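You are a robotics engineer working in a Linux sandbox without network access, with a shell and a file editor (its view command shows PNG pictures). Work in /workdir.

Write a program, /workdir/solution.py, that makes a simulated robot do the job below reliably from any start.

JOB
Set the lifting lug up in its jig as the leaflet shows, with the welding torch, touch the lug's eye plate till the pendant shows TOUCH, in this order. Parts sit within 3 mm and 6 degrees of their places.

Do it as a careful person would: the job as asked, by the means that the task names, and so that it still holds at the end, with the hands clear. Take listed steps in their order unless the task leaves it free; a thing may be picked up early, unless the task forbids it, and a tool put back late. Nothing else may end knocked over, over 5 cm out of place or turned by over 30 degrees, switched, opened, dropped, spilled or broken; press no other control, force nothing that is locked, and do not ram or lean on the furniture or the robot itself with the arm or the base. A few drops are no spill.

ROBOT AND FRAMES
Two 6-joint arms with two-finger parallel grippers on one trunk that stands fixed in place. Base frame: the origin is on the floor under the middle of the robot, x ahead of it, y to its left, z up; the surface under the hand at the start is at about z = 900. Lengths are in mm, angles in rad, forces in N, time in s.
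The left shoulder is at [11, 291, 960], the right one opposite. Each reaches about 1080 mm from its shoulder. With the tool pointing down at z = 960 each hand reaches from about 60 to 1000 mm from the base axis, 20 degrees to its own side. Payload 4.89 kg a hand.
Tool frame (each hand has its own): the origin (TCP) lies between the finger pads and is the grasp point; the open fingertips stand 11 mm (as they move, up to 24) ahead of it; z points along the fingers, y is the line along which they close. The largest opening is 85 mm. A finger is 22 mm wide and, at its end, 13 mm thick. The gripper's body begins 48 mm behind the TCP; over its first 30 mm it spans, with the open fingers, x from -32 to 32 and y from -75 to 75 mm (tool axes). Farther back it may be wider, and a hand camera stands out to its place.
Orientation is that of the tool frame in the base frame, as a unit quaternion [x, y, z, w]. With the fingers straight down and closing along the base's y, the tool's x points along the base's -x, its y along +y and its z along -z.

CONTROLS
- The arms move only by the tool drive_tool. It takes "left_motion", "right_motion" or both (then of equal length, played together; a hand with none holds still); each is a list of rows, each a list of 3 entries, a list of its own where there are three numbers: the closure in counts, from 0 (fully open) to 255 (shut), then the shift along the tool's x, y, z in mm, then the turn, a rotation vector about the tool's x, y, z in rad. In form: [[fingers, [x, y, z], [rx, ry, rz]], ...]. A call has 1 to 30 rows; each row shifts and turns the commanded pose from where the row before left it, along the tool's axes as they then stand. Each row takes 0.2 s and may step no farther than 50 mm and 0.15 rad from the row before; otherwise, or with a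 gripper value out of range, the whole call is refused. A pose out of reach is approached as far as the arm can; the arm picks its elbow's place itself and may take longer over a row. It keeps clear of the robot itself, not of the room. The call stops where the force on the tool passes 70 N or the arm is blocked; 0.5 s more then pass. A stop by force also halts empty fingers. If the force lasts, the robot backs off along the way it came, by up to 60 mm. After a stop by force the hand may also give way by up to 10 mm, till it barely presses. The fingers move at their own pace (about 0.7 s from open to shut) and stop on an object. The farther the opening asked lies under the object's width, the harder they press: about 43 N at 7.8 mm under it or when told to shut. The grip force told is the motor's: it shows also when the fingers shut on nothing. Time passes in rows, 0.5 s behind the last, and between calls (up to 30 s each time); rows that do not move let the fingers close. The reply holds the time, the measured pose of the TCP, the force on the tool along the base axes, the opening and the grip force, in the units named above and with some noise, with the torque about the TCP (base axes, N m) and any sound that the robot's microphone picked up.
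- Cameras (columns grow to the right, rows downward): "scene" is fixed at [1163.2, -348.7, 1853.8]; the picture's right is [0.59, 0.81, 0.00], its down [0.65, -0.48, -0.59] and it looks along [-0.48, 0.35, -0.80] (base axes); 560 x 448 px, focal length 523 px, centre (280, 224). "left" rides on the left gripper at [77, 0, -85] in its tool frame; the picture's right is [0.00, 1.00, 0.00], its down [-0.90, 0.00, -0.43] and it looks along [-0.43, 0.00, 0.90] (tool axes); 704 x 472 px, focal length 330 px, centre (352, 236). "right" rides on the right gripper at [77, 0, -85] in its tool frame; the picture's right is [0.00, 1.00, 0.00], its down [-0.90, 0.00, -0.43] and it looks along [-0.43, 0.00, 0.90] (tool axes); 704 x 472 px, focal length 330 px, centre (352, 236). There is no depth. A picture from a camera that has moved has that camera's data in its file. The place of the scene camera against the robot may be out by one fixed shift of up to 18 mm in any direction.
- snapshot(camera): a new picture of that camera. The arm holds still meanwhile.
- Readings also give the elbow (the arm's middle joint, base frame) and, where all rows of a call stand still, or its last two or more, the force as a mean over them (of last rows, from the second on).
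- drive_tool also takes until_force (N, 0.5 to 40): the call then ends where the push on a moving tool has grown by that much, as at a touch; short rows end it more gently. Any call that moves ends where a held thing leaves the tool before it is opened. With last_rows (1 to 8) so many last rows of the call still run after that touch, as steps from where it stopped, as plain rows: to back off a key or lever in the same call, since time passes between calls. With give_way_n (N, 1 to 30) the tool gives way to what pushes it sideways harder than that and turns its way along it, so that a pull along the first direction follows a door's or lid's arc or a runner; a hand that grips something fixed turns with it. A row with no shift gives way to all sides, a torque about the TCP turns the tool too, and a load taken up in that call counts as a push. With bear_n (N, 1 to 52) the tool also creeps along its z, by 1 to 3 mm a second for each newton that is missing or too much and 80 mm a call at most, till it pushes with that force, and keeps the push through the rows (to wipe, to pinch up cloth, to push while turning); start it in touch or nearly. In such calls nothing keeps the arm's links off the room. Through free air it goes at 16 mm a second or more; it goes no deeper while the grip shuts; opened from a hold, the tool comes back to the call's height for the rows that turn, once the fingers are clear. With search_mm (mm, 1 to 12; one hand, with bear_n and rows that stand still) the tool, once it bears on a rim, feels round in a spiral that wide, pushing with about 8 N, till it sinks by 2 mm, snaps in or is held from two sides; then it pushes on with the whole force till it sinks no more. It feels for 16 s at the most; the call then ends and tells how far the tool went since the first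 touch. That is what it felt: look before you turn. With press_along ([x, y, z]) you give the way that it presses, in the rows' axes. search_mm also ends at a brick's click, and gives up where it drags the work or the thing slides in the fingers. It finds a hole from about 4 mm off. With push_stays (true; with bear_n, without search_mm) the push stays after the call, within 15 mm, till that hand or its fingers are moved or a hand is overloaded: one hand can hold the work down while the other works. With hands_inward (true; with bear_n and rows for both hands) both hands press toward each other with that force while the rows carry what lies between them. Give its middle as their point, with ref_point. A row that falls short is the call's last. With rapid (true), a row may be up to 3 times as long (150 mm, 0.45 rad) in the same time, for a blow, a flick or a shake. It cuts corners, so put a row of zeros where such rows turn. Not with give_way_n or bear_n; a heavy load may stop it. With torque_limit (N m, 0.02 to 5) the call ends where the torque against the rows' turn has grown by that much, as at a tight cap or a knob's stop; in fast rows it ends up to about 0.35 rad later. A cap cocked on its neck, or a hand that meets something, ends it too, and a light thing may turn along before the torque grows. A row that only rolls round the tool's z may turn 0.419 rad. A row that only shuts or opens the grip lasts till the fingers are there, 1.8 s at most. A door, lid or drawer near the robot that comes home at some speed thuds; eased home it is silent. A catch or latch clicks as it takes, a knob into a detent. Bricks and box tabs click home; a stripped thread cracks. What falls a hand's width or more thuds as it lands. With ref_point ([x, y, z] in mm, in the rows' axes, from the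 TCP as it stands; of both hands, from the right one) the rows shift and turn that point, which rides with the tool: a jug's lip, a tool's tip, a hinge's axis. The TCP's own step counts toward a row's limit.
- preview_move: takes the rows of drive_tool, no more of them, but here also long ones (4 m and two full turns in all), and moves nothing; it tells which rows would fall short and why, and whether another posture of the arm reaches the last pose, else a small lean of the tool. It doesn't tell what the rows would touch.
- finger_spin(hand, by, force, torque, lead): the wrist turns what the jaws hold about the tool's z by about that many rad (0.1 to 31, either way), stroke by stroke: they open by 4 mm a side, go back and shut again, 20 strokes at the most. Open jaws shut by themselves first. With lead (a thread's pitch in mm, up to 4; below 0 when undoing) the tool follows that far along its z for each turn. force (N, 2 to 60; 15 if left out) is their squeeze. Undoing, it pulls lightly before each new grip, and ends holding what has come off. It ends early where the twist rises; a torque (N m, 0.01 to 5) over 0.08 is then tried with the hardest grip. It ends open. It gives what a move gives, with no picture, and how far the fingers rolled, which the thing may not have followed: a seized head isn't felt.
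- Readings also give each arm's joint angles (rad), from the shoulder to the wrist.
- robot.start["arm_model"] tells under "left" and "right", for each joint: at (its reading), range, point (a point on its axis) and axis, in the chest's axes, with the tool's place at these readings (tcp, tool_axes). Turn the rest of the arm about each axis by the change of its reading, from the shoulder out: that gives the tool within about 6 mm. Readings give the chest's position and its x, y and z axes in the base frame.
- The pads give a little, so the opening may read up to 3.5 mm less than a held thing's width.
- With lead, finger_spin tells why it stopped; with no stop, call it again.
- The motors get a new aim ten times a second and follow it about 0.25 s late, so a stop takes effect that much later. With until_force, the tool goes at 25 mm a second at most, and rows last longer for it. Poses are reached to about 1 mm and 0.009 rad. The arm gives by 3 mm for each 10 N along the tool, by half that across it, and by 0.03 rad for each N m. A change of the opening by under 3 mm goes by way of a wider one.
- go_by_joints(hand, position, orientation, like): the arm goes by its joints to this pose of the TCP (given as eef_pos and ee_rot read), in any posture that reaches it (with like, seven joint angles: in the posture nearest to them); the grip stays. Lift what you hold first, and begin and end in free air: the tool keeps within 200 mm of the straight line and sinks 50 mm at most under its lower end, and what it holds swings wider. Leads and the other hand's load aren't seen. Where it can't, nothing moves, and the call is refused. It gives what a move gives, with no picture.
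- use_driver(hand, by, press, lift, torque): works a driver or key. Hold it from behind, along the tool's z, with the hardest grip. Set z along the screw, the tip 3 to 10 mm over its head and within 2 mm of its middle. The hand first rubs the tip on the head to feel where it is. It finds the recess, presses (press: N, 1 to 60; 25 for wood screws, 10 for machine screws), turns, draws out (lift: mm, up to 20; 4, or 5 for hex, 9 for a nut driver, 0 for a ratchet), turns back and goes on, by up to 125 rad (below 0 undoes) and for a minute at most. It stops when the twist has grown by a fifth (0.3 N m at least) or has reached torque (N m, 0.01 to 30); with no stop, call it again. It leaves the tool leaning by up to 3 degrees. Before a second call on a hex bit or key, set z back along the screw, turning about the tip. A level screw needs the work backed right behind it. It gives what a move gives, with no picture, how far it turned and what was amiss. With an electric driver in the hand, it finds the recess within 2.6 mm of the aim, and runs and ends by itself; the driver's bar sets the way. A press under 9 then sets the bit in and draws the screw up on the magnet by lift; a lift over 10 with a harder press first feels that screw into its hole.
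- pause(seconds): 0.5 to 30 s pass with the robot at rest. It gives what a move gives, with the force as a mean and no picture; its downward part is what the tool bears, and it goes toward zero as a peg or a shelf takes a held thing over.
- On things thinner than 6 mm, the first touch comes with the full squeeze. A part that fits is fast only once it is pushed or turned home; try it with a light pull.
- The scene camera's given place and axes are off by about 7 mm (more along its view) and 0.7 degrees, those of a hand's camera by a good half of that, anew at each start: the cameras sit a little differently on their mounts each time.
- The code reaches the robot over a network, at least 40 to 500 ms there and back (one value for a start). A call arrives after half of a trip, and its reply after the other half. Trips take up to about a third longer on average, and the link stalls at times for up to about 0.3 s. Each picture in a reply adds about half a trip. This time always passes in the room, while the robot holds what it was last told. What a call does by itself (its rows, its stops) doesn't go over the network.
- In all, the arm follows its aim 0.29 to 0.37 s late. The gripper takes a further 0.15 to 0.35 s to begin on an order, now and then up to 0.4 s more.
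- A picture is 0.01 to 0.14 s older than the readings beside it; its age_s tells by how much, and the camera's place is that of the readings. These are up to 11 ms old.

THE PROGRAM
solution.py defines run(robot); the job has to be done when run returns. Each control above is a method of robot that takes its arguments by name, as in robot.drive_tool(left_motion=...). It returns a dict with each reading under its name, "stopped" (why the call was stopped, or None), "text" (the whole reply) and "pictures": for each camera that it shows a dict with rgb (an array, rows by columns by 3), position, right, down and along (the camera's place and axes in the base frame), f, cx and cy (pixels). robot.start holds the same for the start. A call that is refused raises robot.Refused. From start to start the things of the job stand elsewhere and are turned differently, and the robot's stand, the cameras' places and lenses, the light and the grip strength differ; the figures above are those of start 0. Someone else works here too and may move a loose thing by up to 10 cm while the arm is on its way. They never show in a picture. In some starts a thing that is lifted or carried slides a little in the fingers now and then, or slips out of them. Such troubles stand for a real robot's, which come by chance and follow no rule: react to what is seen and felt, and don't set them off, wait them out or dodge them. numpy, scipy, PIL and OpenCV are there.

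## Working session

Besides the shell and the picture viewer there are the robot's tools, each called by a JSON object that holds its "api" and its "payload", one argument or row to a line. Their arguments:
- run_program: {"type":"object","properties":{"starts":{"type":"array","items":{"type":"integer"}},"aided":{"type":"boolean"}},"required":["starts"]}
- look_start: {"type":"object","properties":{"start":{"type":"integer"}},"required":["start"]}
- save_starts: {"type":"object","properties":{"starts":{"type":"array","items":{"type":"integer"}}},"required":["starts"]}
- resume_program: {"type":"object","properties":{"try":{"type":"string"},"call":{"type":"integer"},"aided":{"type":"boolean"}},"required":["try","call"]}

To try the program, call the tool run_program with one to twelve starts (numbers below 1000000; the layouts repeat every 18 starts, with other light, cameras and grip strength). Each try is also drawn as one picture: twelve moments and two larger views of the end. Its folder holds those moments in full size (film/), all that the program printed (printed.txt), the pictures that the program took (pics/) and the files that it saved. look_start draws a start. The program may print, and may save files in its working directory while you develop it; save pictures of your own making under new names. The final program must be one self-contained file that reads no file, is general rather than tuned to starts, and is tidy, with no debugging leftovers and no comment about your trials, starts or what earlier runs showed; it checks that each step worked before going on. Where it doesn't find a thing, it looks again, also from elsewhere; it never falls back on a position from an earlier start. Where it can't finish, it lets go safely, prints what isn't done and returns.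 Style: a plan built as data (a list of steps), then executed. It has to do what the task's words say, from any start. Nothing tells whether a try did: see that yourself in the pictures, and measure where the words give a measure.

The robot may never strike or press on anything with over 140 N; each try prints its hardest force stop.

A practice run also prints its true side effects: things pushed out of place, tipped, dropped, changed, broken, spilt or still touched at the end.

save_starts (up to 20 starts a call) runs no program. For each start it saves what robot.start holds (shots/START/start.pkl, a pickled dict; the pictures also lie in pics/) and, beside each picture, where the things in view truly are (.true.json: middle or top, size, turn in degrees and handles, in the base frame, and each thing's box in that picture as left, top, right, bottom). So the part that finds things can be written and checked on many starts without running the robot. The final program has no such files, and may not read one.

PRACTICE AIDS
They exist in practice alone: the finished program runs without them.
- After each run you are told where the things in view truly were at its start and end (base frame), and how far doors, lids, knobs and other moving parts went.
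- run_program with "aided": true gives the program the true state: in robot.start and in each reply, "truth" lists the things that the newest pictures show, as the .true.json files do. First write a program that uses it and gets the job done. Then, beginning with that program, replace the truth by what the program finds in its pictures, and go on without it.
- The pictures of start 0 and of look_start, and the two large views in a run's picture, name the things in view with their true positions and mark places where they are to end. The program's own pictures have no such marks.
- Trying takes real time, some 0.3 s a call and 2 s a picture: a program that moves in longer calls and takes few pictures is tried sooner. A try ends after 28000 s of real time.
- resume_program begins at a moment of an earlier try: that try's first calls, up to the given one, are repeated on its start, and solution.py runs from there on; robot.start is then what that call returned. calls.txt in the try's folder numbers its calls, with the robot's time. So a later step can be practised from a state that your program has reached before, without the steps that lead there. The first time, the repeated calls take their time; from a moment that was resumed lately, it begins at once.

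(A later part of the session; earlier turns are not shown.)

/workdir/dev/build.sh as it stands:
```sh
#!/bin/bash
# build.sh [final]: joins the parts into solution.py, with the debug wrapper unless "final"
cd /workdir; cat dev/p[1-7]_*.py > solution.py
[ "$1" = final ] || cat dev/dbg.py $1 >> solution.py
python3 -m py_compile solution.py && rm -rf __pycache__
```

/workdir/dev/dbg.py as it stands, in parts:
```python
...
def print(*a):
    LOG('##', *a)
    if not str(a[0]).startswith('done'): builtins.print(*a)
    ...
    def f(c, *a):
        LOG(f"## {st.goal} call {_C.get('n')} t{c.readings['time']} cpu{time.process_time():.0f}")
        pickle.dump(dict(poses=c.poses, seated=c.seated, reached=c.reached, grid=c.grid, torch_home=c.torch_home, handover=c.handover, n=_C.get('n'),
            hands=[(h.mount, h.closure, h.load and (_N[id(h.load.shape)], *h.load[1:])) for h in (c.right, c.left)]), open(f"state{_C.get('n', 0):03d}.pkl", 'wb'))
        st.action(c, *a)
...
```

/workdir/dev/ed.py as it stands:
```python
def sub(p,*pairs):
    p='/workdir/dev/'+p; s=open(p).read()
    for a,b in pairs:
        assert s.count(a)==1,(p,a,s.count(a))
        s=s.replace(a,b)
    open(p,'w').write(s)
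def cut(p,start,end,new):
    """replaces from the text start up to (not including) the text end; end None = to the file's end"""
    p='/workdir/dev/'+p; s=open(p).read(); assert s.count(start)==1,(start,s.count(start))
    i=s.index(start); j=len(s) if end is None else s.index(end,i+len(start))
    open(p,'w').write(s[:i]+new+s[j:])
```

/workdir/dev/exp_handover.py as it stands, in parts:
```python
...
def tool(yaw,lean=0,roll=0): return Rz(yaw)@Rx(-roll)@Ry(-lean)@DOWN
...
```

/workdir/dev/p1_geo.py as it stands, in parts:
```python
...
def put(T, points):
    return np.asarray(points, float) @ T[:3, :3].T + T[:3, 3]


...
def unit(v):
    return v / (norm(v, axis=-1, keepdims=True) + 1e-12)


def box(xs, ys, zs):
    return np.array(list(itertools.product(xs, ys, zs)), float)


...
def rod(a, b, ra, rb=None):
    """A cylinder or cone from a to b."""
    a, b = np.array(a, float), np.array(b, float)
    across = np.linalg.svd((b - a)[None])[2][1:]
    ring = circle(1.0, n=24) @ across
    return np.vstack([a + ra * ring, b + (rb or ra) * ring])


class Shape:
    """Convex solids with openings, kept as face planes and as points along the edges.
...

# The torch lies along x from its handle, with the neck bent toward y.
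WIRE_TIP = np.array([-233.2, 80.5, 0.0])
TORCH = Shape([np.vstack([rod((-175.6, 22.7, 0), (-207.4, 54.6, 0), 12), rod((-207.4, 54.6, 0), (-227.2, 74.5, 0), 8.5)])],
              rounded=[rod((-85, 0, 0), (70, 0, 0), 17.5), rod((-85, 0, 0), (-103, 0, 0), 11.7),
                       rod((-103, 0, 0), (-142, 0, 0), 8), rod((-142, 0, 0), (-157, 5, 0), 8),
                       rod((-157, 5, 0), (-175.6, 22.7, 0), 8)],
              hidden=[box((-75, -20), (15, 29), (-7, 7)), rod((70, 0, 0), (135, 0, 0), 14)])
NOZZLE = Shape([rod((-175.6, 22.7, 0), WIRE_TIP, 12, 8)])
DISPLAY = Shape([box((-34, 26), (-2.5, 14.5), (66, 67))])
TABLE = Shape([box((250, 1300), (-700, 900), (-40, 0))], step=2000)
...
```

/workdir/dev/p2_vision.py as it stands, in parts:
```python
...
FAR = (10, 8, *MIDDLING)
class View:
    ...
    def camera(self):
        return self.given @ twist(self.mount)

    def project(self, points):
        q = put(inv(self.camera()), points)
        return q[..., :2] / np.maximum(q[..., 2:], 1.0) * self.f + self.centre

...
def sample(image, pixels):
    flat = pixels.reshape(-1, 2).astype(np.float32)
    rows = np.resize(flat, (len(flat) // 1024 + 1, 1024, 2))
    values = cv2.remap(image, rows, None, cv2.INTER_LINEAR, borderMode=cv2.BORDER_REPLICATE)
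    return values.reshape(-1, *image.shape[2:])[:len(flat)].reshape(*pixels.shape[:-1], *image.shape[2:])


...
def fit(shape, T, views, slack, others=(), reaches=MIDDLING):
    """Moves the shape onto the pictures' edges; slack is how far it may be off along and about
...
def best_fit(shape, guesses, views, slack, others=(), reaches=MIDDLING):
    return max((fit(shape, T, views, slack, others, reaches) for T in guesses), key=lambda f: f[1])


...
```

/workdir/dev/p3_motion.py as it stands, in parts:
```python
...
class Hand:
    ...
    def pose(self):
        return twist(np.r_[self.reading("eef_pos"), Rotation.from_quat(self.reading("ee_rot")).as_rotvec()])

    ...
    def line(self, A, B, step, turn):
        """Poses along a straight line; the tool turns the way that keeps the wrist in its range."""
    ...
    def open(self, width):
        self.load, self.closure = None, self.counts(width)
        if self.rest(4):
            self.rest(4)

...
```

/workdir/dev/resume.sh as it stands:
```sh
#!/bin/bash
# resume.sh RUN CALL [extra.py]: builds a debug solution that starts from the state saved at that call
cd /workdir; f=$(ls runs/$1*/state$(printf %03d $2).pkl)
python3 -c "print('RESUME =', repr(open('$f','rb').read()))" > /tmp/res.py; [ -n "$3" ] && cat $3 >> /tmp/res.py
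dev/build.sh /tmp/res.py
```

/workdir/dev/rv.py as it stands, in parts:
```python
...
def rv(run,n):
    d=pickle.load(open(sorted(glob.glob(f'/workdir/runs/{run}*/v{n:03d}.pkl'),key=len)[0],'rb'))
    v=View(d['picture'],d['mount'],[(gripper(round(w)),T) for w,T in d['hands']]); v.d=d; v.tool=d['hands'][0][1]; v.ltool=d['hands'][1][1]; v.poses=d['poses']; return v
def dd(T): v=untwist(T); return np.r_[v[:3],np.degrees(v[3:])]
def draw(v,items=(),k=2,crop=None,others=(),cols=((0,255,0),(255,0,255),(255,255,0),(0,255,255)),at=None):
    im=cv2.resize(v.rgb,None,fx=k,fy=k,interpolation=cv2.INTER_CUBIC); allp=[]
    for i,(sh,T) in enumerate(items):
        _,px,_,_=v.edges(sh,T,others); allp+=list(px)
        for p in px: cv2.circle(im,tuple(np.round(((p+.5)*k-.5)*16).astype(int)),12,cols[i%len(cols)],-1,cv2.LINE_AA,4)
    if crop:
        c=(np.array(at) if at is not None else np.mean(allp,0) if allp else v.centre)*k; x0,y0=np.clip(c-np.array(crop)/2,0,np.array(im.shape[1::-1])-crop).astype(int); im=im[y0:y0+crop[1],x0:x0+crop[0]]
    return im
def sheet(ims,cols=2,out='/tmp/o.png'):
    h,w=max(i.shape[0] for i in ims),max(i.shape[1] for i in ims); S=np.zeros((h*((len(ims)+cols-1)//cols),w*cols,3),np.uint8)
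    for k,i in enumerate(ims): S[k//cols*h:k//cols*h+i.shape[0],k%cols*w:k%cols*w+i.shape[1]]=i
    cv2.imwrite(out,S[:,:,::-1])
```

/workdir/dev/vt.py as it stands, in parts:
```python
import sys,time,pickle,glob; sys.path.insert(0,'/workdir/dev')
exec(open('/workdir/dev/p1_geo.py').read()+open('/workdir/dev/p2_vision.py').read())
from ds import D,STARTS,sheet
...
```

```bash
cd /workdir; cat > /tmp/a.py <<'E'
exec(open('/workdir/dev/rv.py').read())
vs=[rv('026_start3',n) for n in (42,43)]
ld=vs[0].d['load'][0][1]; T0=vs[0].tool@ld
T,s=best_fit(TORCH,[vs[0].tool@pose(pitch=a)@ld for a in range(-18,19,6)],vs,(15,15,15,10,6,6),[],(14,*FAR))
print(s,dd(inv(T0)@T))
for v in vs:
    Tv,s=best_fit(TORCH,[vs[0].tool@pose(pitch=a)@ld for a in range(-18,19,6)],[v],(15,15,15,10,6,6),[],(14,*FAR)); print(s,dd(inv(T0)@Tv))
sheet([draw(v,[(TORCH,T)],k=1.4) for v in vs],1)
E
python3 /tmp/a.py
```

```text
0.40142039597499146 [-3.47 -3.55 -1.38  2.43 -0.13 -1.02]
0.5277097862094113 [-1.   -4.72 -7.35  3.07  3.98 -0.92]
0.6543209925968315 [-0.05 -2.43 -0.6  -3.38 -0.23 -0.22]
```

View /tmp/o.png

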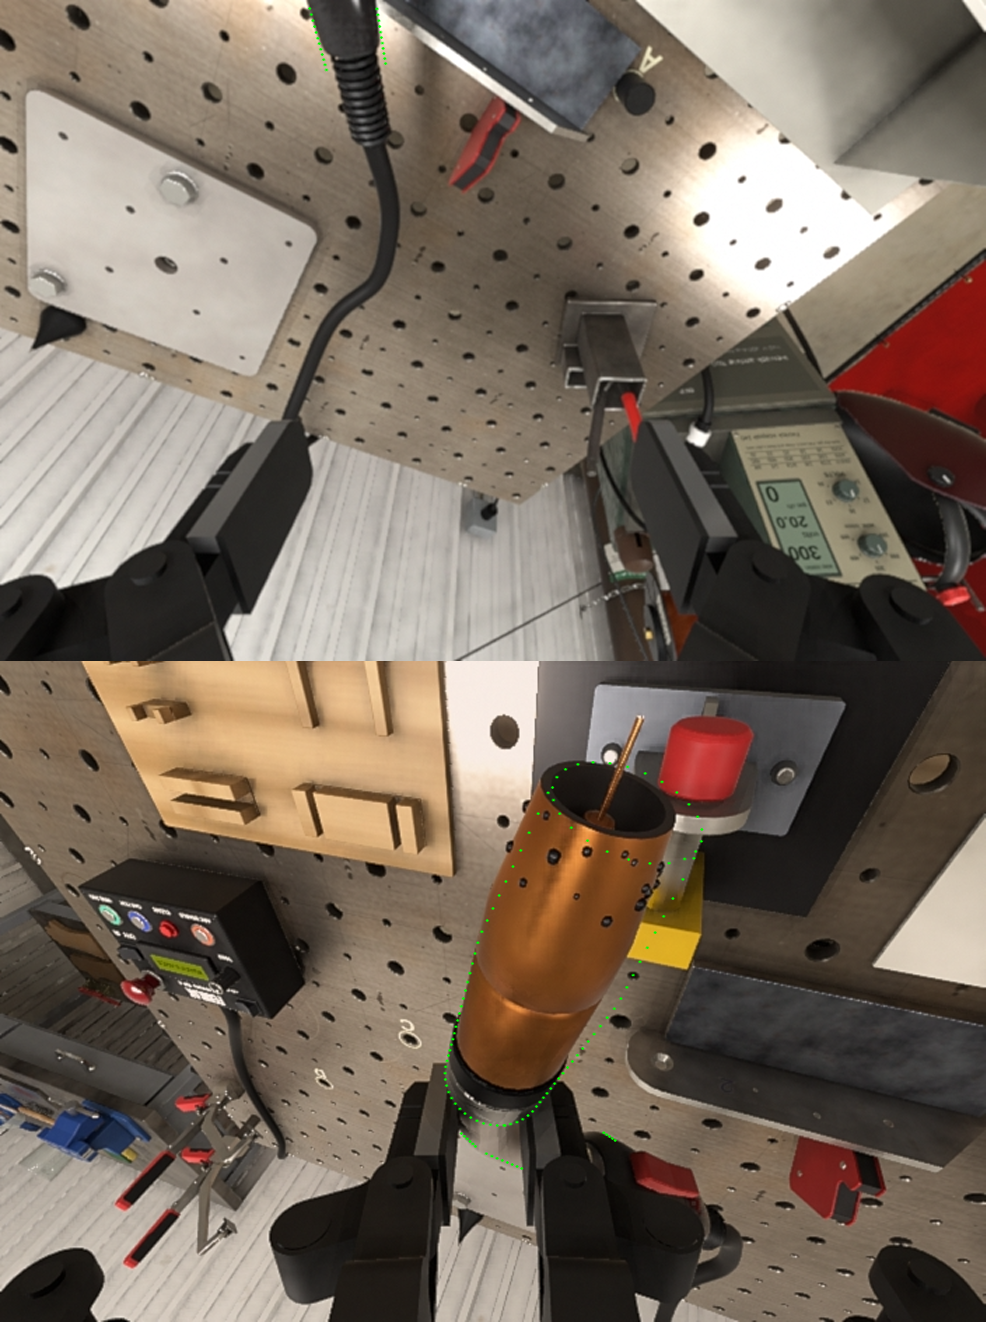

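```bash
cd /workdir; cat > /tmp/a.py <<'E'
exec(open('/workdir/dev/rv.py').read())
vs=[rv('026_start3',n) for n in (38,39,41)]
T=vs[2].poses['torch']
# rectify in the plane through the nozzle axis facing each camera
a=np.array([-175.6,22.7,0]); d=unit(WIRE_TIP-a)
ims=[]
for v in vs:
    A=put(T,a); D=T[:3,:3]@d; e=v.camera()[:3,3]-(A+40*D); S=unit(np.cross(D,e))
    s,t=np.meshgrid(np.arange(-25,100,.1),np.arange(-18,18,.1))
    im=sample(v.rgb,v.project(A+s[...,None]*D+t[...,None]*S)).copy()
    for x in range(-20,100,10): cv2.line(im,((x+25)*10,0),((x+25)*10,25),(0,255,0),1); cv2.putText(im,str(x),((x+25)*10+2,20),0,.5,(0,255,0),1)
    for y in (-12,-10,-8,0,8,10,12): 
        for x in range(0,1250,50): cv2.line(im,(x,(y+18)*10),(x+6,(y+18)*10),(0,255,255),1)
    ims.append(im); print(np.degrees(np.arccos(unit(e)@D)),norm(e))
sheet(ims,1)
E
python3 /tmp/a.py
```

```text
59.75620167593279 216.96847234996957
59.692954744859726 217.50088621037506
47.388673977512916 135.08936633143233
```

View /tmp/o.png

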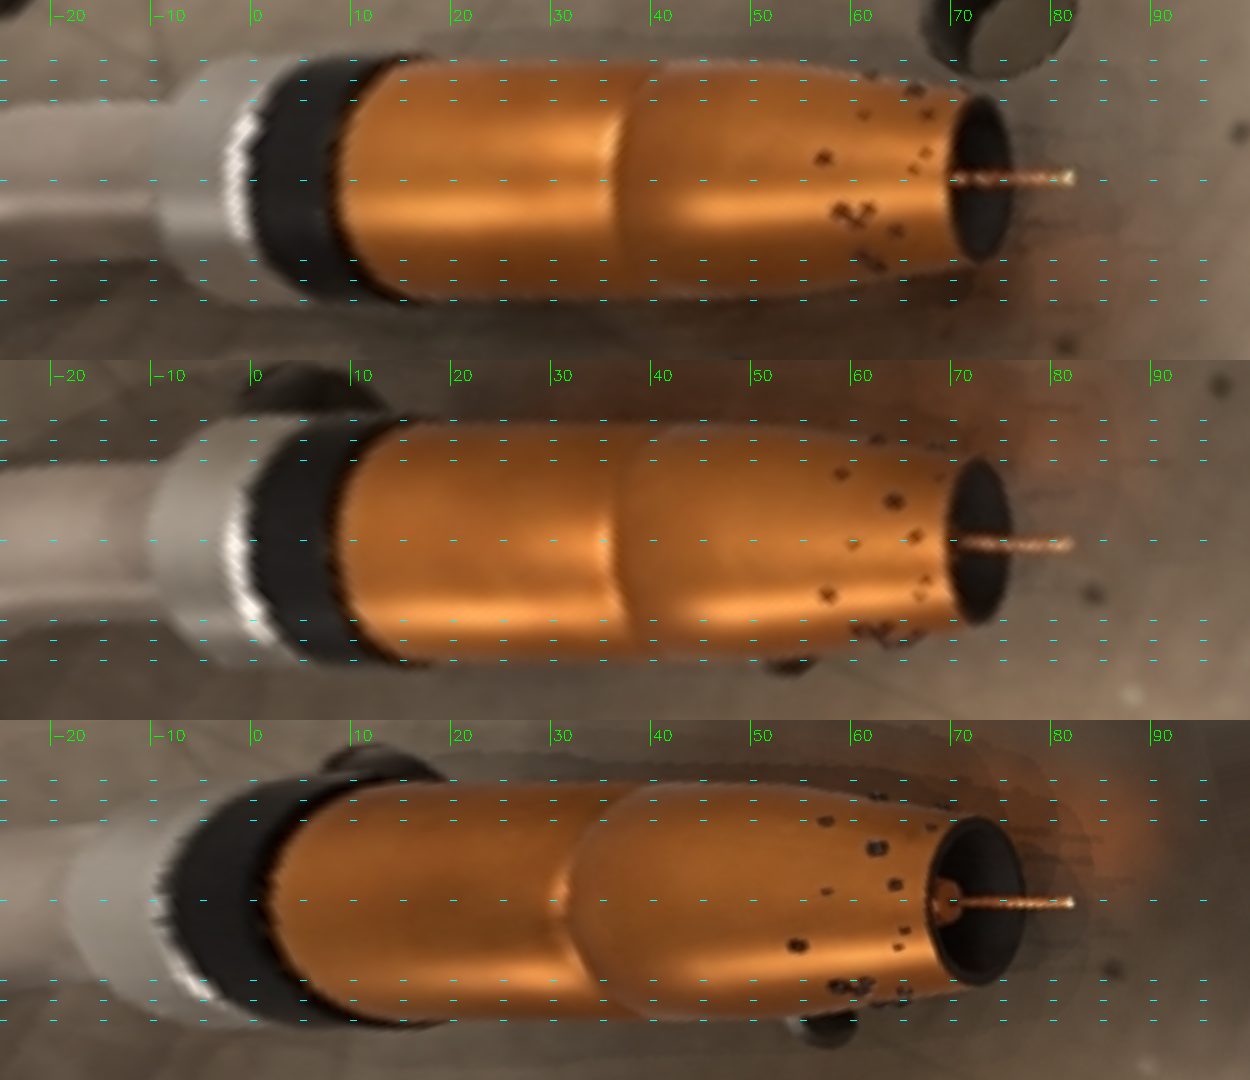

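```bash
cd /workdir; cat > /tmp/a.py <<'E'
exec(open('/workdir/dev/rv.py').read())
vs=[rv('026_start3',n) for n in (38,39,41)]
T=vs[2].poses['torch']
a=np.array([0,0,0.]); d=np.array([1.,0,0])
ims=[]
for v in vs:
    A=put(T,a); D=T[:3,:3]@d; e=v.camera()[:3,3]-(A); S=unit(np.cross(D,e))
    s,t=np.meshgrid(np.arange(-180,160,.25),np.arange(-35,35,.25))
    im=sample(v.rgb,v.project(A+s[...,None]*D+t[...,None]*S)).copy()
    im=np.uint8(255*(im/255.)**.6)
    for x in range(-180,160,20): cv2.line(im,((x+180)*4,0),((x+180)*4,25),(0,255,0),1); cv2.putText(im,str(x),((x+180)*4+2,20),0,.5,(0,255,0),1)
    for y in (-17.5,-12,-8,0,8,12,17.5): 
        for x in range(0,1360,40): cv2.line(im,(x,int((y+35)*4)),(x+4,int((y+35)*4)),(0,255,255),1)
    ims.append(im); print(np.degrees(np.arccos(unit(e)@D)),norm(e))
sheet(ims,1)
E
python3 /tmp/a.py; cat dev/exp_handover.py; ls runs/019*/ runs/018*/ | head -60
```

```text
134.109923532424 343.0129522707448
149.67987049357694 381.7512160064384
154.34405255130326 317.4278963102176
import numpy as np, cv2, pickle, json, os
from scipy.spatial.transform import Rotation as Rot
np.set_printoptions(precision=2,suppress=True,linewidth=150)
def Rz(a): return Rot.from_euler('z',a,degrees=True).as_matrix()
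def Ry(a): return Rot.from_euler('y',a,degrees=True).as_matrix()
def Rx(a): return Rot.from_euler('x',a,degrees=True).as_matrix()
DOWN=np.diag([-1.,1.,-1.])
CAM=np.array([77.,0,-85])
def tip(w): return 11+np.sqrt(57.15**2-(w/2-5)**2)-43.1
def cnt(w): return int(np.clip(round((85-w)*3),0,255))
def ik(p,R,side=1):
    M=np.diag([1,side,1.]); p=M@p; R=M@R@M
    z=R[:,2]; w=p-242*z-[60,-420,960]
    q1=np.arctan2(w[1],w[0])-np.arcsin(134/np.hypot(*w[:2]))
    er=np.array([np.cos(q1),np.sin(q1),0]); el=np.array([-er[1],er[0],0])
    a=np.cross(z,el); a/=np.linalg.norm(a)
    u=w-100*a; r,h=u@er,u[2]; d=np.hypot(r,h)
    q3=np.arccos(np.clip((d*d-425**2-392**2)/(2*425*392),-1,1))
    q2=np.arctan2(r,h)-np.arctan2(392*np.sin(q3),425+392*np.cos(q3))
    q4=q2+q3+np.arctan2(a[2],a@er)
    q5=np.arccos(z@el); q6=np.arctan2(-a@R[:,1],-a@R[:,0])
    return np.array([q1,q2,q3,q4,q5,q6]),d
class H:
    def __init__(s,robot):
        s.r=robot; s.last=dict(robot.start); s.grip={'left':0,'right':0}
        s.aim={h:s.pose(h) for h in s.grip}
        for h in s.grip:
            if s.last[h+'_grasp_force']>5: s.grip[h]=255
            else: s.grip[h]=cnt(s.last[h+'_width'])
    def pose(s,h='right'):
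        return np.array(s.last[h+'_eef_pos'],float),Rot.from_quat(s.last[h+'_ee_rot']).as_matrix()
    def rows(s,h,p,R,step=45,turn=0.14,grip=None):
        p0,R0=s.aim[h]
        g=s.grip[h] if grip is None else grip
        rv=Rot.from_matrix(R0.T@R).as_rotvec()
        n=max(1,int(np.ceil(max(np.linalg.norm(p-p0)/step,np.linalg.norm(rv)/turn))))
        out=[];Rc=R0
        for i in range(n):
            out.append([g,(Rc.T@(p-p0)/n).tolist(),(rv/n).tolist()])
            Rc=Rc@Rot.from_rotvec(rv/n).as_matrix()
        return out
    def drive(s,h,rows,tag='',**k):
        r=s.r.drive_tool(**{h+'_motion':rows},**k); s.last.update(r); s.grip[h]=rows[-1][0]
        p,R=s.aim[h]
        for g,d,w in rows: p=p+R@d; R=R@Rot.from_rotvec(w).as_matrix()
        q,Q=s.pose(h)
        s.aim[h]=(q,Q) if r['stopped'] or k.get('bear_n') or k.get('give_way_n') or np.linalg.norm(q-p)>8 else (p,R)
        if tag!='-': print(tag or h,q,'e',q-p,Rot.from_matrix(Q@R.T).as_rotvec(degrees=True),'F',r.get(h+'_mean force',r[h+'_contact_force']),'M',r[h+'_moment'],'w',r[h+'_width'],r[h+'_grasp_force'],r['stopped'] or '',r.get('sound',''))
        return r
    def move(s,p,R=None,h='right',step=45,turn=0.14,grip=None,still=2,tag='-',**k):
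        p=np.array(p,float)
        if R is None: R=s.aim[h][1]
        rows=s.rows(h,p,R,step,turn,grip)
        rows+=[[rows[-1][0],[0,0,0],[0,0,0]]]*still
        while rows:
            r=s.drive(h,rows[:30],tag,**k); rows=rows[30:]
            if r['stopped']:
                if tag=='-': print('STOP',p,s.pose(h)[0],r['stopped'])
                break
        return r
    def by(s,d,**k): return s.move(s.aim[k.get('h','right')][0]+d,**k)
    def fingers(s,g,h='right',tag='grip'): return s.drive(h,[[g,[0,0,0],[0,0,0]]]*4,tag)
    def snap(s,name,h='right'):
        r=s.r.snapshot(camera=h); s.last.update(r)
        d=dict(r['pictures'][h]); d['truth']=r.get('truth'); d['pose']=s.pose('right'); d['w']=s.last['right_width']
        pickle.dump(d,open(name+'.pkl','wb')); cv2.imwrite(name+'.png',d['rgb'][:,:,::-1])
        return d
    def look(s,target,dist,yaw=0,pitch=0,name=None,h='right'):
        R=Rz(yaw)@Ry(-pitch)@DOWN
        c=np.array(target)-dist*R@np.array([-0.43,0,0.903])
        s.move(c-R@CAM,R,h)
        if name: return s.snap(name,h)
def tool(yaw,lean=0,roll=0): return Rz(yaw)@Rx(-roll)@Ry(-lean)@DOWN
def T(d,n='welding torch'):
    t=[t for t in d['truth'] if t['name']==n]
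    print('   ',n,[(x['centre'],x['yaw'],x['tilt'],x.get('handles'),x['foot_top_z']) for x in t]); return t[0] if t else None
def frame(P,A,roll=0):
    d=A-P; return Rz(np.degrees(np.arctan2(d[1],d[0])))@Ry(np.degrees(np.arctan2(-d[2],np.hypot(*d[:2]))))@Rx(-roll)
def torch(d):
    t=T(d); n=T(d,'torch nozzle'); g=T(d,'torch trigger')
    Hp=np.array(t['handles'][0]); return Hp,n and np.array(n['centre'])
def run(robot):
    h=H(robot); O=np.array([100,100,0.]); H0=np.array([950,229,917.])
    h.move([650,-100,1120],tool(100),grip=cnt(40)); h.move([450,300,1350],tool(30),h='left'); h.move(O+[650,130,1300],h='left',tag='wait')
    R0=tool(38,30); P=H0+Rz(73)@[-163,10,0]; G=P-R0[:,2]*(tip(17)-11); A=H0+Rz(73)@[195,-55,-27]
    h.move(G+[-60,-30,100],R0); h.move(G-R0[:,2]*50); h.move(G,until_force=10); h.by(G-h.pose()[0],until_force=10); h.fingers(255)
    for p,ro in [((740,-40,960),0),((670,-50,1030),0),((580,-50,1090),5),((460,-20,1110),10)]:
        F=frame(O+p,A,ro); R=F@Rz(-73)@R0
        h.move(O+p-R[:,2]*13,R,step=12,turn=.05,still=3,tag='go')
    h.snap('h0'); t=T(h.snap('s0','scene')); Hp=np.array(t['handles'][0])
    p,R=h.pose(); bend=p+R[:,2]*13; F=frame(bend-F[:,1]*10,Hp,10); print('F',F[:,0])
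    Rl=F@Rx(10)@Ry(-5)@DOWN; Gl=Hp+F[:,0]*25-Rl[:,2]*5
    print(ik(Gl,Rl,-1),ik(Gl-Rl[:,2]*70,tool(30),-1))
    h.move(Gl-Rl[:,2]*60,Rl,h='left',tag='pre'); h.snap('l0','left')
    h.move(Gl,h='left',until_force=6,tag='down'); h.snap('l1','left'); h.fingers(255,'left'); print(h.last['right_contact_force'])
    if h.last['left_width']<20: return
    h.fingers(cnt(60)); print('left',h.last['left_contact_force'],h.last['left_moment']); h.move(p-R[:,2]*70); h.snap('h1'); T(h.snap('s1','scene')); h.snap('l2','left')
    h.look(O+[425,15,1000],230,70,25); 
    rel=F.T@Rl; F=Rz(30)@Rx(-32); Rl=F@rel
    h.move(O+[425,15,1035]+F@[258,-80.5,0]-Rl[:,2]*5,Rl,h='left',step=12,turn=.05,still=3,tag='over'); d=h.snap('h2'); T(d); T(d,'torch nozzle'); T(h.snap('s2','scene'))
runs/018_start3/:
calls.txt
film
film.png
h0.pkl
h0.png
h1.pkl
h1.png
h2.pkl
h2.png
l0.pkl
l0.png
l1.pkl
l1.png
l2.pkl
l2.png
pics
printed.txt
s0.pkl
s0.png
s1.pkl
s1.png
s2.pkl
s2.png
solution.py

runs/019_start3/:
a0.pkl
a0.png
b0.pkl
b0.png
calls.txt
film
film.png
h0.pkl
h0.png
pics
printed.txt
sa0.pkl
sa0.png
sa2.pkl
sa2.png
sa3.pkl
sa3.png
sb0.pkl
sb0.png
sb2.pkl
sb2.png
sb3.pkl
sb3.png
sb4.pkl
sb4.png
solution.py
```

View /tmp/o.png

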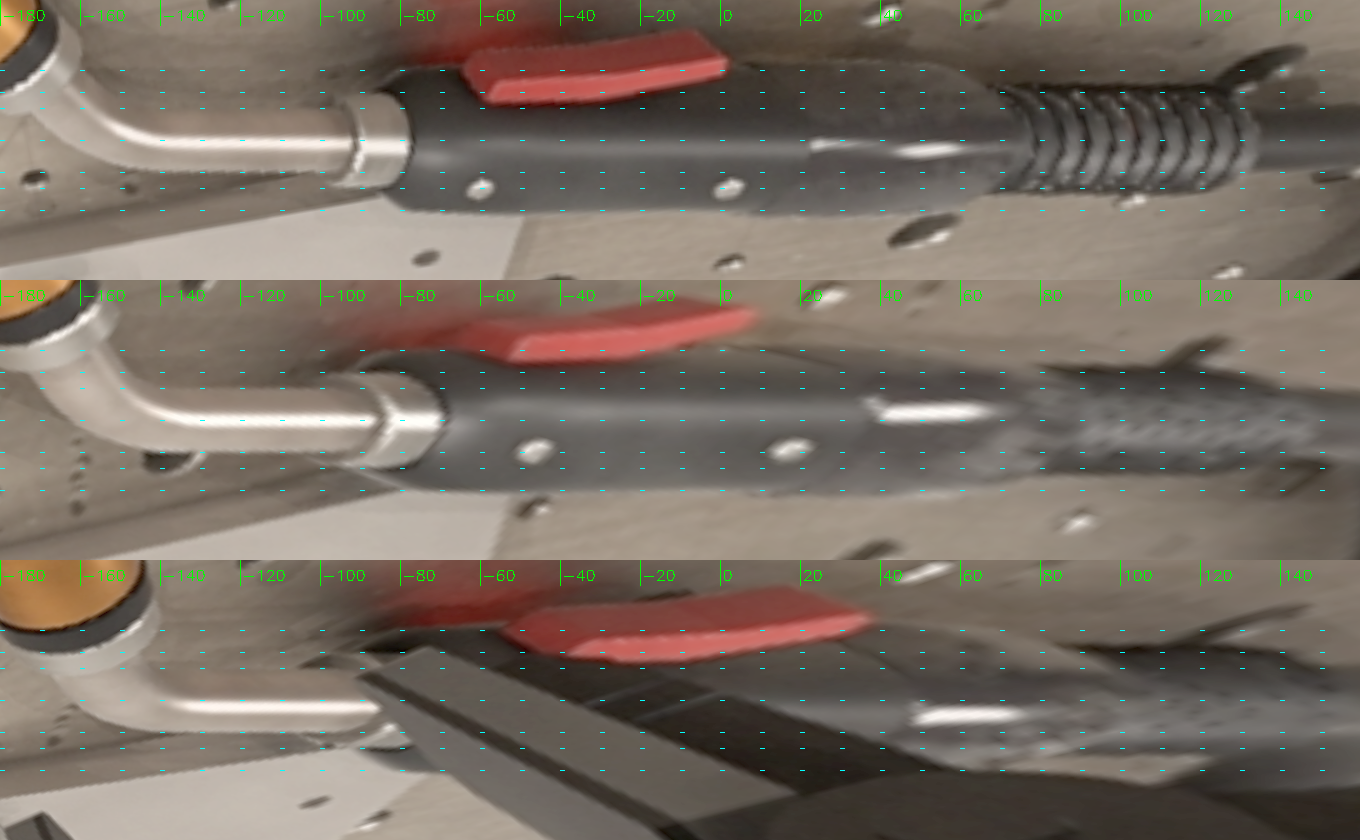

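```bash
cd /workdir; cat > /tmp/e.py <<'E'
exec(open('/workdir/dev/ed.py').read())
cut('p1_geo.py','# The torch lies along x','DISPLAY =','''
def along_nozzle(s):
    return np.array([-175.6, 22.7, 0.0]) + s * unit(np.array([-1.0, 1.0, 0.0]))


# The torch lies along x from its handle, with the neck bent toward y.
WIRE_TIP = along_nozzle(82.3)
TORCH = Shape([np.vstack([rod(along_nozzle(18), along_nozzle(53), 11.7), rod(along_nozzle(53), along_nozzle(73), 11.7, 8.3)]),
               rod(along_nozzle(9), along_nozzle(18), 12.4)],
              rounded=[rod((-85, 0, 0), (52, 0, 0), 17.3, 18.3), rod((52, 0, 0), (70, 0, 0), 18.3, 13),
                       rod((70, 0, 0), (130, 0, 0), 13, 11), rod((-85, 0, 0), (-103, 0, 0), 11.7),
                       rod((-103, 0, 0), (-142, 0, 0), 8), rod((-142, 0, 0), (-157, 5, 0), 8),
                       rod((-157, 5, 0), along_nozzle(0), 8), rod(along_nozzle(0), along_nozzle(9), 12.4)],
              hidden=[box((-75, -20), (15, 29), (-7, 7))])
NOZZLE = Shape([rod(along_nozzle(0), WIRE_TIP, 12, 8)])
''')
E
python3 /tmp/e.py
cat > /tmp/a.py <<'E'
exec(open('/workdir/dev/rv.py').read())
vs=[rv('026_start3',n) for n in (38,39,41)]
T=vs[2].poses['torch']
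for v in ([vs[0]],[vs[1]],[vs[2]],vs):
    R,s=fit(TORCH,T,v,(6,6,1,3,1,6)); print(s,dd(inv(T)@R))
vs=[rv('026_start3',n) for n in (42,43)]
ld=vs[0].d['load'][0][1]; T0=vs[0].tool@ld
for v in ([vs[0]],[vs[1]],vs):
    T,s=best_fit(TORCH,[vs[0].tool@pose(pitch=a)@ld for a in range(-18,19,6)],v,(15,15,15,10,6,6),[],(14,*FAR)); print(s,dd(inv(T0)@T), dd(inv(vs[0].tool)@T@inv(ld)),put(T,WIRE_TIP))
print([t for t in vs[0].d['truth']+vs[1].d['truth'] if 'torch' in t['name']])
sheet([draw(v,[(TORCH,T)],k=1.4) for v in vs],1)
E
python3 /tmp/a.py
```

```text
0.7512218791475177 [-0.4  -0.59  0.05  0.54 -0.06 -0.27]
0.8193597439742587 [ 0.29 -0.21 -0.07  0.22 -0.17 -0.07]
0.7810848885624295 [-0.81  0.51  0.15  0.94  0.07 -0.01]
0.7875353003266347 [-0.28  0.02  0.54  0.82 -0.24 -0.07]
0.6525964920939709 [-23.25  -1.69  11.46  -6.31  -8.16  -0.74] [ 23.5  -12.84   2.84   0.79 -10.3    0.4 ] [ 444.14   81.09 1096.77]
0.7437551570337766 [-1.08 -2.98 -2.57 -4.8   1.06 -0.44] [ 0.55 -0.92  0.45  4.16 -1.88 -1.86] [ 464.09   98.36 1114.18]
0.7072260966246369 [-1.11 -3.24 -3.17 -5.07  1.29 -0.5 ] [ 0.51 -0.88  0.46  4.5  -1.85 -1.98] [ 464.13   98.4  1114.12]
[{'name': 'welding torch', 'centre': [639.0, 146.0, 1063.0], 'size': [212.0, 34.0, 301.0], 'yaw': 79.0, 'tilt': 86, 'foot_top_z': [993.0, 1133.0], 'handles': [[699.0, 147.0, 1053.0]]}, {'name': 'torch nozzle', 'centre': [500.0, 90.0, 1110.0], 'size': [24.0, 24.0, 55.0], 'yaw': 79.0, 'tilt': 86, 'foot_top_z': [1093.0, 1128.0]}, {'name': 'torch trigger', 'centre': [648.0, 143.0, 1063.0], 'handles': [[657.0, 153.0, 1057.0]], 'moves': 'turns', 'axis': [-0.15, -0.4, -0.9], 'pivot': [633.0, 130.0, 1071.0], 'now': -0.0, 'shut_open': [0.0, 9.0]}, {'name': 'welding torch', 'centre': [639.0, 146.0, 1063.0], 'size': [212.0, 34.0, 301.0], 'yaw':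 79.0, 'tilt': 86, 'foot_top_z': [993.0, 1133.0], 'handles': [[699.0, 147.0, 1053.0]]}, {'name': 'torch nozzle', 'centre': [500.0, 90.0, 1110.0], 'size': [24.0, 24.0, 55.0], 'yaw': 79.0, 'tilt': 86, 'foot_top_z': [1093.0, 1128.0]}, {'name': 'torch trigger', 'centre': [648.0, 143.0, 1063.0], 'handles': [[657.0, 153.0, 1057.0]], 'moves': 'turns', 'axis': [-0.15, -0.4, -0.9], 'pivot': [633.0, 130.0, 1071.0], 'now': -0.0, 'shut_open': [0.0, 9.0]}]
```

View /tmp/o.png

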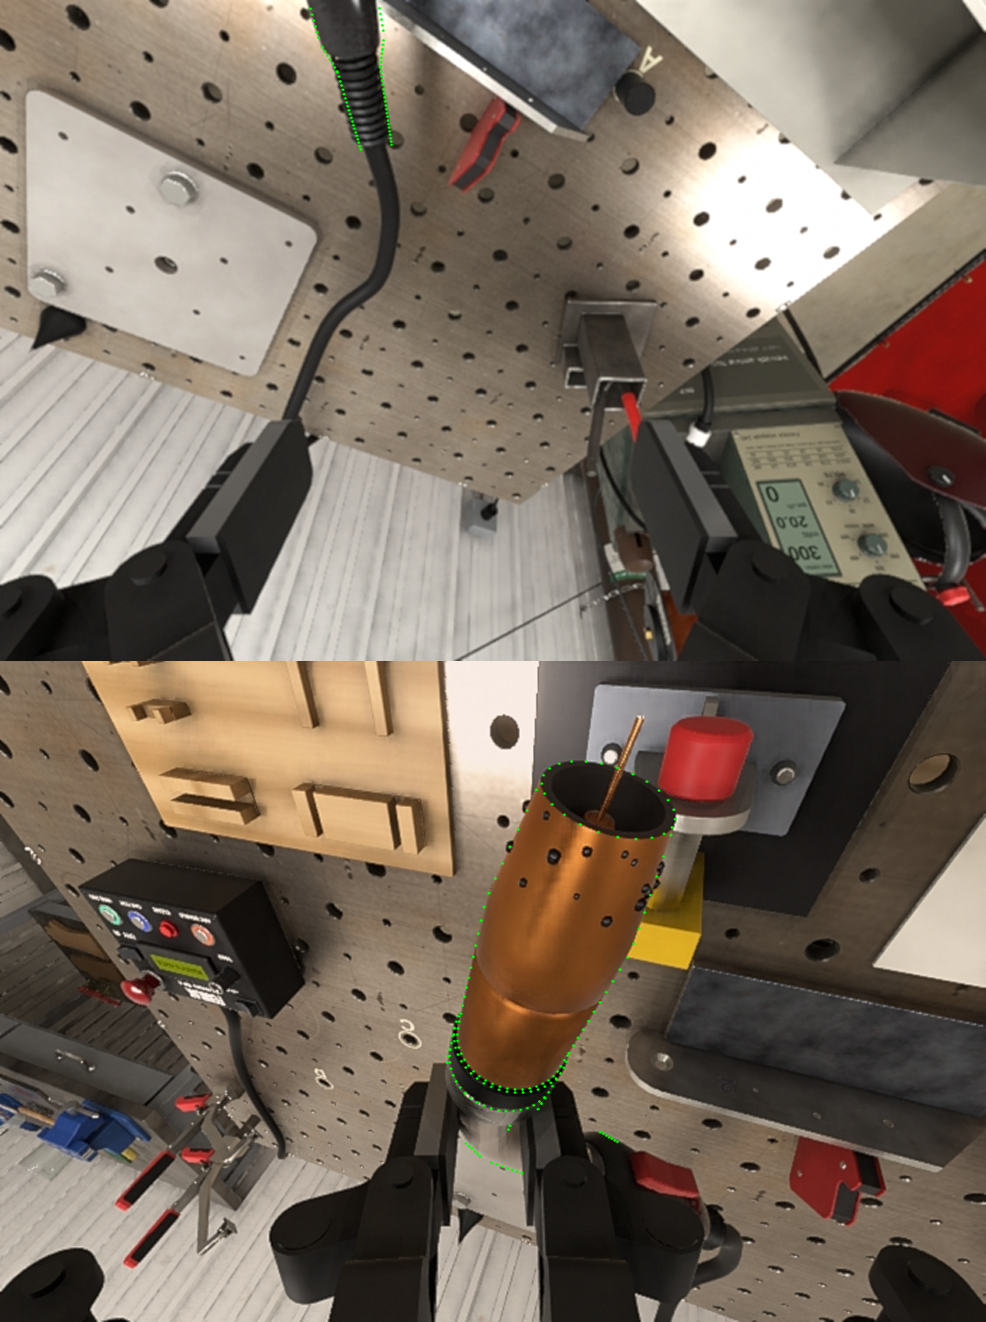

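```bash
cd /workdir; dev/resume.sh 026_start3 200; tail -5 runs/026_start3/calls.txt | cut -c1-200
```

```text
202 511.6 s snapshot
203 513.0 s snapshot
204 513.5 s snapshot
205 515.2 s snapshot
206 515.6 s snapshot
```

{"api": "resume_program", "payload": {
  "try": "026_start3",
  "call": 200,
  "aided": true
}}

```text
start 3: the program ran to its end; ended at 513 s after 8 calls; force stops 0; side effects: none; picture: runs/027_start3/film.png
truly, at the start (base frame, mm): lug jig middle [535.0, 115.0, 946.0], turned -90.0 degrees; slotted pad middle [456.0, -146.0, 912.0], turned -179.0 degrees; eye plate middle [583.0, -205.0, 949.0], turned -90.0 degrees; gusset middle [583.0, -52.0, 929.0], turned 0.0 degrees; gusset middle [583.0, -112.0, 929.0], turned 0.0 degrees; locating pin middle [511.0, -215.0, 930.0], turned -90.0 degrees; welding torch middle [904.0, 188.0, 917.0], turned 118.0 degrees; parts board middle [535.0, -150.0, 915.0], turned -90.0 degrees; arc enable button middle [682.0, -224.0, 961.0], slid to -0.0 (shut 0.0, open 2.0); clear button middle [683.0, -259.0, 963.0], slid to -0.0 (shut 0.0, open 2.0)
truly, at the end (base frame, mm): lug jig middle [535.0, 115.0, 946.0], turned -90.0 degrees; slotted pad middle [525.0, 115.0, 920.0], turned 90.0 degrees; eye plate middle [525.0, 115.0, 955.0], turned -90.0 degrees; gusset middle [510.0, 115.0, 936.0], turned -180.0 degrees; gusset middle [541.0, 115.0, 936.0], turned 0.0 degrees; locating pin middle [512.0, -216.0, 933.0], turned -93.0 degrees; welding torch middle [642.0, 142.0, 1059.0], turned 77.0 degrees; torch nozzle middle [501.0, 93.0, 1107.0], turned 77.0 degrees; torch trigger middle [651.0, 138.0, 1060.0], turned to -0.0 degrees (shut 0.0, open 9.0); upright steel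 tab middle [732.0, 245.0, 929.0], turned -90.0 degrees; steel base plate middle [691.0, 253.0, 905.0], turned -90.0 degrees; parts board middle [535.0, -150.0, 915.0], turned -90.0 degrees; red welding magnet middle [780.0, 282.0, 943.0], turned 0.0 degrees; arc enable button middle [682.0, -224.0, 961.0], slid to -0.0 (shut 0.0, open 2.0); voltage trim knob middle [722.0, -214.0, 971.0], turned to -0.0 degrees (shut -90.0, open 90.0); short stop pin middle [679.0, 370.0, 910.0], turned -90.0 degrees
truly, parts that move: arc enable button slides from 0 (shut) to 2 (open) mm: -0 at the start, -0 to -0 on the way, -0 at the end; clear button slides from 0 (shut) to 2 (open) mm: -0 at the start, -0 to -0 on the way, -0 at the end; voltage trim knob turns from -90 (shut) to 90 (open) degrees: -0 at the start, -0 to -0 on the way, -0 at the end; gas test button slides from 0 (shut) to 2 (open) mm: -0 at the start, -0 to -0 on the way, -0 at the end; pendant power switch turns from -12 (shut) to 12 (open) degrees: 12 at the start, 12 to 12 on the way, 12 at the end; wire jog button slides from 0 (shut) to 2 (open) mm: -0 at the start, -0 to -0 on the way, -0 at the end; jog direction switch turns from -12 (shut) to 12 (open) degrees: -12 at the start, -12 to -12 on the way, -12 at the end; emergency stop button slides from 0 (shut) to 5 (open) mm: 0 at the start, 0 to 0 on the way, 0 at the end
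trouble (take the torch): the torch was not seen in the hand
trouble (take the torch): the torch was not seen in the hand
trouble (take the torch): the torch was not seen in the hand
trouble (take the torch): the torch was not seen in the hand
not done: take the torch; touch the eye plate till the pendant shows TOUCH; put the torch back; look the lug over and take the hands clear
calls 208 pics 8 real 34 cpu 10
```

```bash
cd /workdir; cat runs/027_start3/log.txt | cut -c1-200 | head -20; cat > /tmp/a.py <<'E'
exec(open('/workdir/dev/rv.py').read())
vs=[rv('027_start3',n) for n in (1,2)]
ld=vs[0].d['load'][0][1]; T0=vs[0].tool@ld
for v in ([vs[0]],[vs[1]],vs):
    T,s=best_fit(TORCH,[vs[0].tool@pose(pitch=a)@ld for a in range(-18,19,6)],v,(15,15,15,10,6,6),[],(14,*FAR)); print(s,dd(inv(T0)@T), dd(inv(vs[0].tool)@T@inv(ld)),put(T,WIRE_TIP))
sheet([draw(v,[(TORCH,T),(TORCH,T0)],k=1.2) for v in vs],1)
E
python3 /tmp/a.py
```

```text
## torch call 200 t502.9 cpu2
   TRUE gusset [([510.0, 115.0, 936.0], -180.0, 0), ([541.0, 115.0, 936.0], 0.0, 0)]
 look 1 left call 201
 look 2 right call 202
  best TORCH v[1, 2] 0.47 d[-1.2 -3.9 -4.5  4.6  0.1 -0.9] -> [ 701.3  149.1 1052.3] y31.6 t20.0
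## trouble (take the torch): the torch was not seen in the hand
## torch call 202 t502.9 cpu4
 look 3 left call 203
 look 4 right call 204
  best TORCH v[3, 4] 0.47 d[-1.2 -3.7 -4.4  4.7  0.  -0.8] -> [ 701.3  149.3 1052.4] y31.7 t19.9
## trouble (take the torch): the torch was not seen in the hand
## torch call 204 t502.9 cpu5
 look 5 left call 205
 look 6 right call 206
  best TORCH v[5, 6] 0.47 d[-1.3 -4.1 -4.3  4.9 -0.  -0.9] -> [ 701.4  149.1 1052.6] y31.6 t19.8
## trouble (take the torch): the torch was not seen in the hand
## torch call 206 t502.9 cpu8
 look 7 left call 207
 look 8 right call 208
  best TORCH v[7, 8] 0.46 d[-1.2 -3.7 -4.7  4.5  0.2 -0.8] -> [ 701.2  149.3 1052.1] y31.7 t20.1
0.5333371111468879 [ -5.63  15.66 -23.03   3.96   6.72  -6.25] [17.54 26.03 -7.62  3.62  7.78  5.13] [ 451.84  138.06 1118.62]
0.5231887389797126 [-1.29 -4.05 -4.34  4.77  0.01 -0.91] [ 1.1  -2.59  2.98 -2.93  2.75  2.72] [ 468.58  100.41 1120.58]
0.46570182657084314 [-1.23 -3.94 -4.54  4.63  0.1  -0.88] [ 1.07 -2.52  2.98 -2.81  2.74  2.61] [ 468.59  100.38 1120.53]
```

View /tmp/o.png

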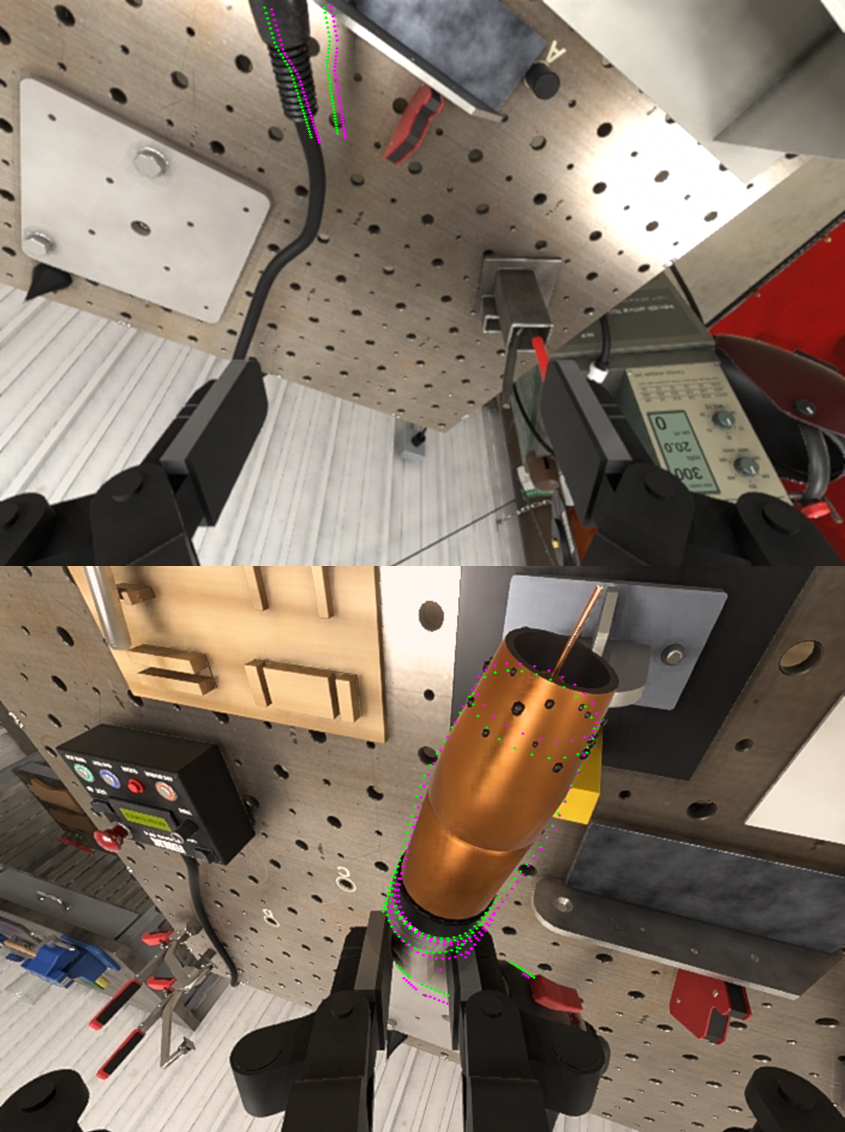

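```bash
cd /workdir; cat > /tmp/a.py <<'E'
exec(open('/workdir/dev/rv.py').read())
for run,ns in (('027_start3',(1,2)),('026_start3',(42,43))):
  vs=[rv(run,n) for n in ns]
  ld=vs[0].d['load'][0][1]; T0=vs[0].tool@ld
  print([(t['centre'],t.get('handles')) for t in vs[0].d['truth']+vs[1].d['truth'] if 'torch' in t['name']][:2])
  for reaches in ((14,*FAR),(28,20,14,*FAR),(40,28,20,14,*FAR)):
    for name,gs in (('one',[T0]),('swing',[vs[0].tool@pose(pitch=a)@ld for a in range(-18,19,6)]),('3d',[vs[0].tool@pose(z=13)@pose(yaw=y,pitch=a)@pose(z=-13)@ld for a in range(-18,19,9) for y in (-6,0,6)])):
      t=time.time(); r=[fit(TORCH,g,vs,(15,15,15,10,6,6),[],reaches) for g in gs]; T,s=max(r,key=lambda f:f[1])
      print(reaches[0],name,round(s,2),sum(x[1]>s-.05 for x in r),dd(inv(vs[0].tool)@T@inv(ld)),T[:3,3],put(T,WIRE_TIP),round(time.time()-t,1))
E
python3 /tmp/a.py
```

```text
[([642.0, 142.0, 1059.0], [[702.0, 140.0, 1050.0]]), ([501.0, 93.0, 1107.0], None)]
14 one 0.47 1 [ 1.07 -2.52  2.98 -2.81  2.74  2.61] [ 701.35  149.14 1052.34] [ 468.59  100.38 1120.53] 0.2
14 swing 0.47 1 [ 1.07 -2.52  2.98 -2.81  2.74  2.61] [ 701.35  149.14 1052.34] [ 468.59  100.38 1120.53] 1.2
14 3d 0.64 1 [ 5.19 -3.16  0.75 -6.04 -4.55  7.57] [ 705.66  149.51 1079.21] [ 464.8   102.31 1110.23] 2.6
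28 one 0.49 1 [-1.05 -1.25  3.07  7.19  1.18 -0.53] [ 704.88  138.76 1044.75] [ 470.47  101.32 1114.43] 0.2
28 swing 0.71 1 [ 4.24  0.3   0.69  8.16 -1.12 -0.24] [ 701.6   140.14 1049.73] [ 464.75  102.22 1110.31] 1.5
28 3d 0.72 2 [ 4.25  0.27  0.68  8.05 -1.13 -0.17] [ 701.63  140.22 1049.93] [ 464.75  102.23 1110.32] 3.4
40 one 0.49 1 [-1.04 -1.26  3.07  7.19  1.18 -0.52] [ 704.87  138.75 1044.74] [ 470.47  101.32 1114.44] 0.2
40 swing 0.49 2 [-1.04 -1.26  3.07  7.19  1.18 -0.52] [ 704.87  138.75 1044.74] [ 470.47  101.32 1114.44] 1.7
40 3d 0.72 2 [ 4.25  0.27  0.69  8.04 -1.13 -0.17] [ 701.62  140.23 1049.93] [ 464.74  102.23 1110.33] 2.6
[([639.0, 146.0, 1063.0], [[699.0, 147.0, 1053.0]]), ([500.0, 90.0, 1110.0], None)]
14 one 0.71 1 [ 0.5  -0.84  0.46  4.74 -1.82 -2.1 ] [ 698.72  146.34 1051.83] [ 464.14   98.39 1114.09] 0.2
14 swing 0.71 3 [ 0.51 -0.88  0.46  4.5  -1.85 -1.98] [ 698.76  146.56 1052.22] [ 464.13   98.4  1114.12] 1.2
14 3d 0.71 1 [ 0.5  -0.84  0.46  4.74 -1.82 -2.1 ] [ 698.72  146.34 1051.83] [ 464.14   98.39 1114.09] 2.0
28 one 0.71 1 [ 0.51 -0.85  0.45  4.69 -1.82 -2.09] [ 698.69  146.41 1051.89] [ 464.12   98.38 1114.12] 0.1
28 swing 0.71 2 [ 0.51 -0.85  0.45  4.69 -1.82 -2.09] [ 698.69  146.41 1051.89] [ 464.12   98.38 1114.12] 1.2
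28 3d 0.71 1 [ 0.51 -0.85  0.45  4.69 -1.82 -2.09] [ 698.69  146.41 1051.89] [ 464.12   98.38 1114.12] 2.9
40 one 0.71 1 [ 0.5  -0.84  0.46  4.74 -1.81 -2.1 ] [ 698.71  146.34 1051.81] [ 464.13   98.4  1114.1 ] 0.2
40 swing 0.71 2 [ 0.5  -0.84  0.46  4.74 -1.81 -2.1 ] [ 698.71  146.34 1051.81] [ 464.13   98.4  1114.1 ] 1.3
40 3d 0.71 2 [ 0.5  -0.84  0.46  4.74 -1.81 -2.1 ] [ 698.71  146.34 1051.81] [ 464.13   98.4  1114.1 ] 2.8
```

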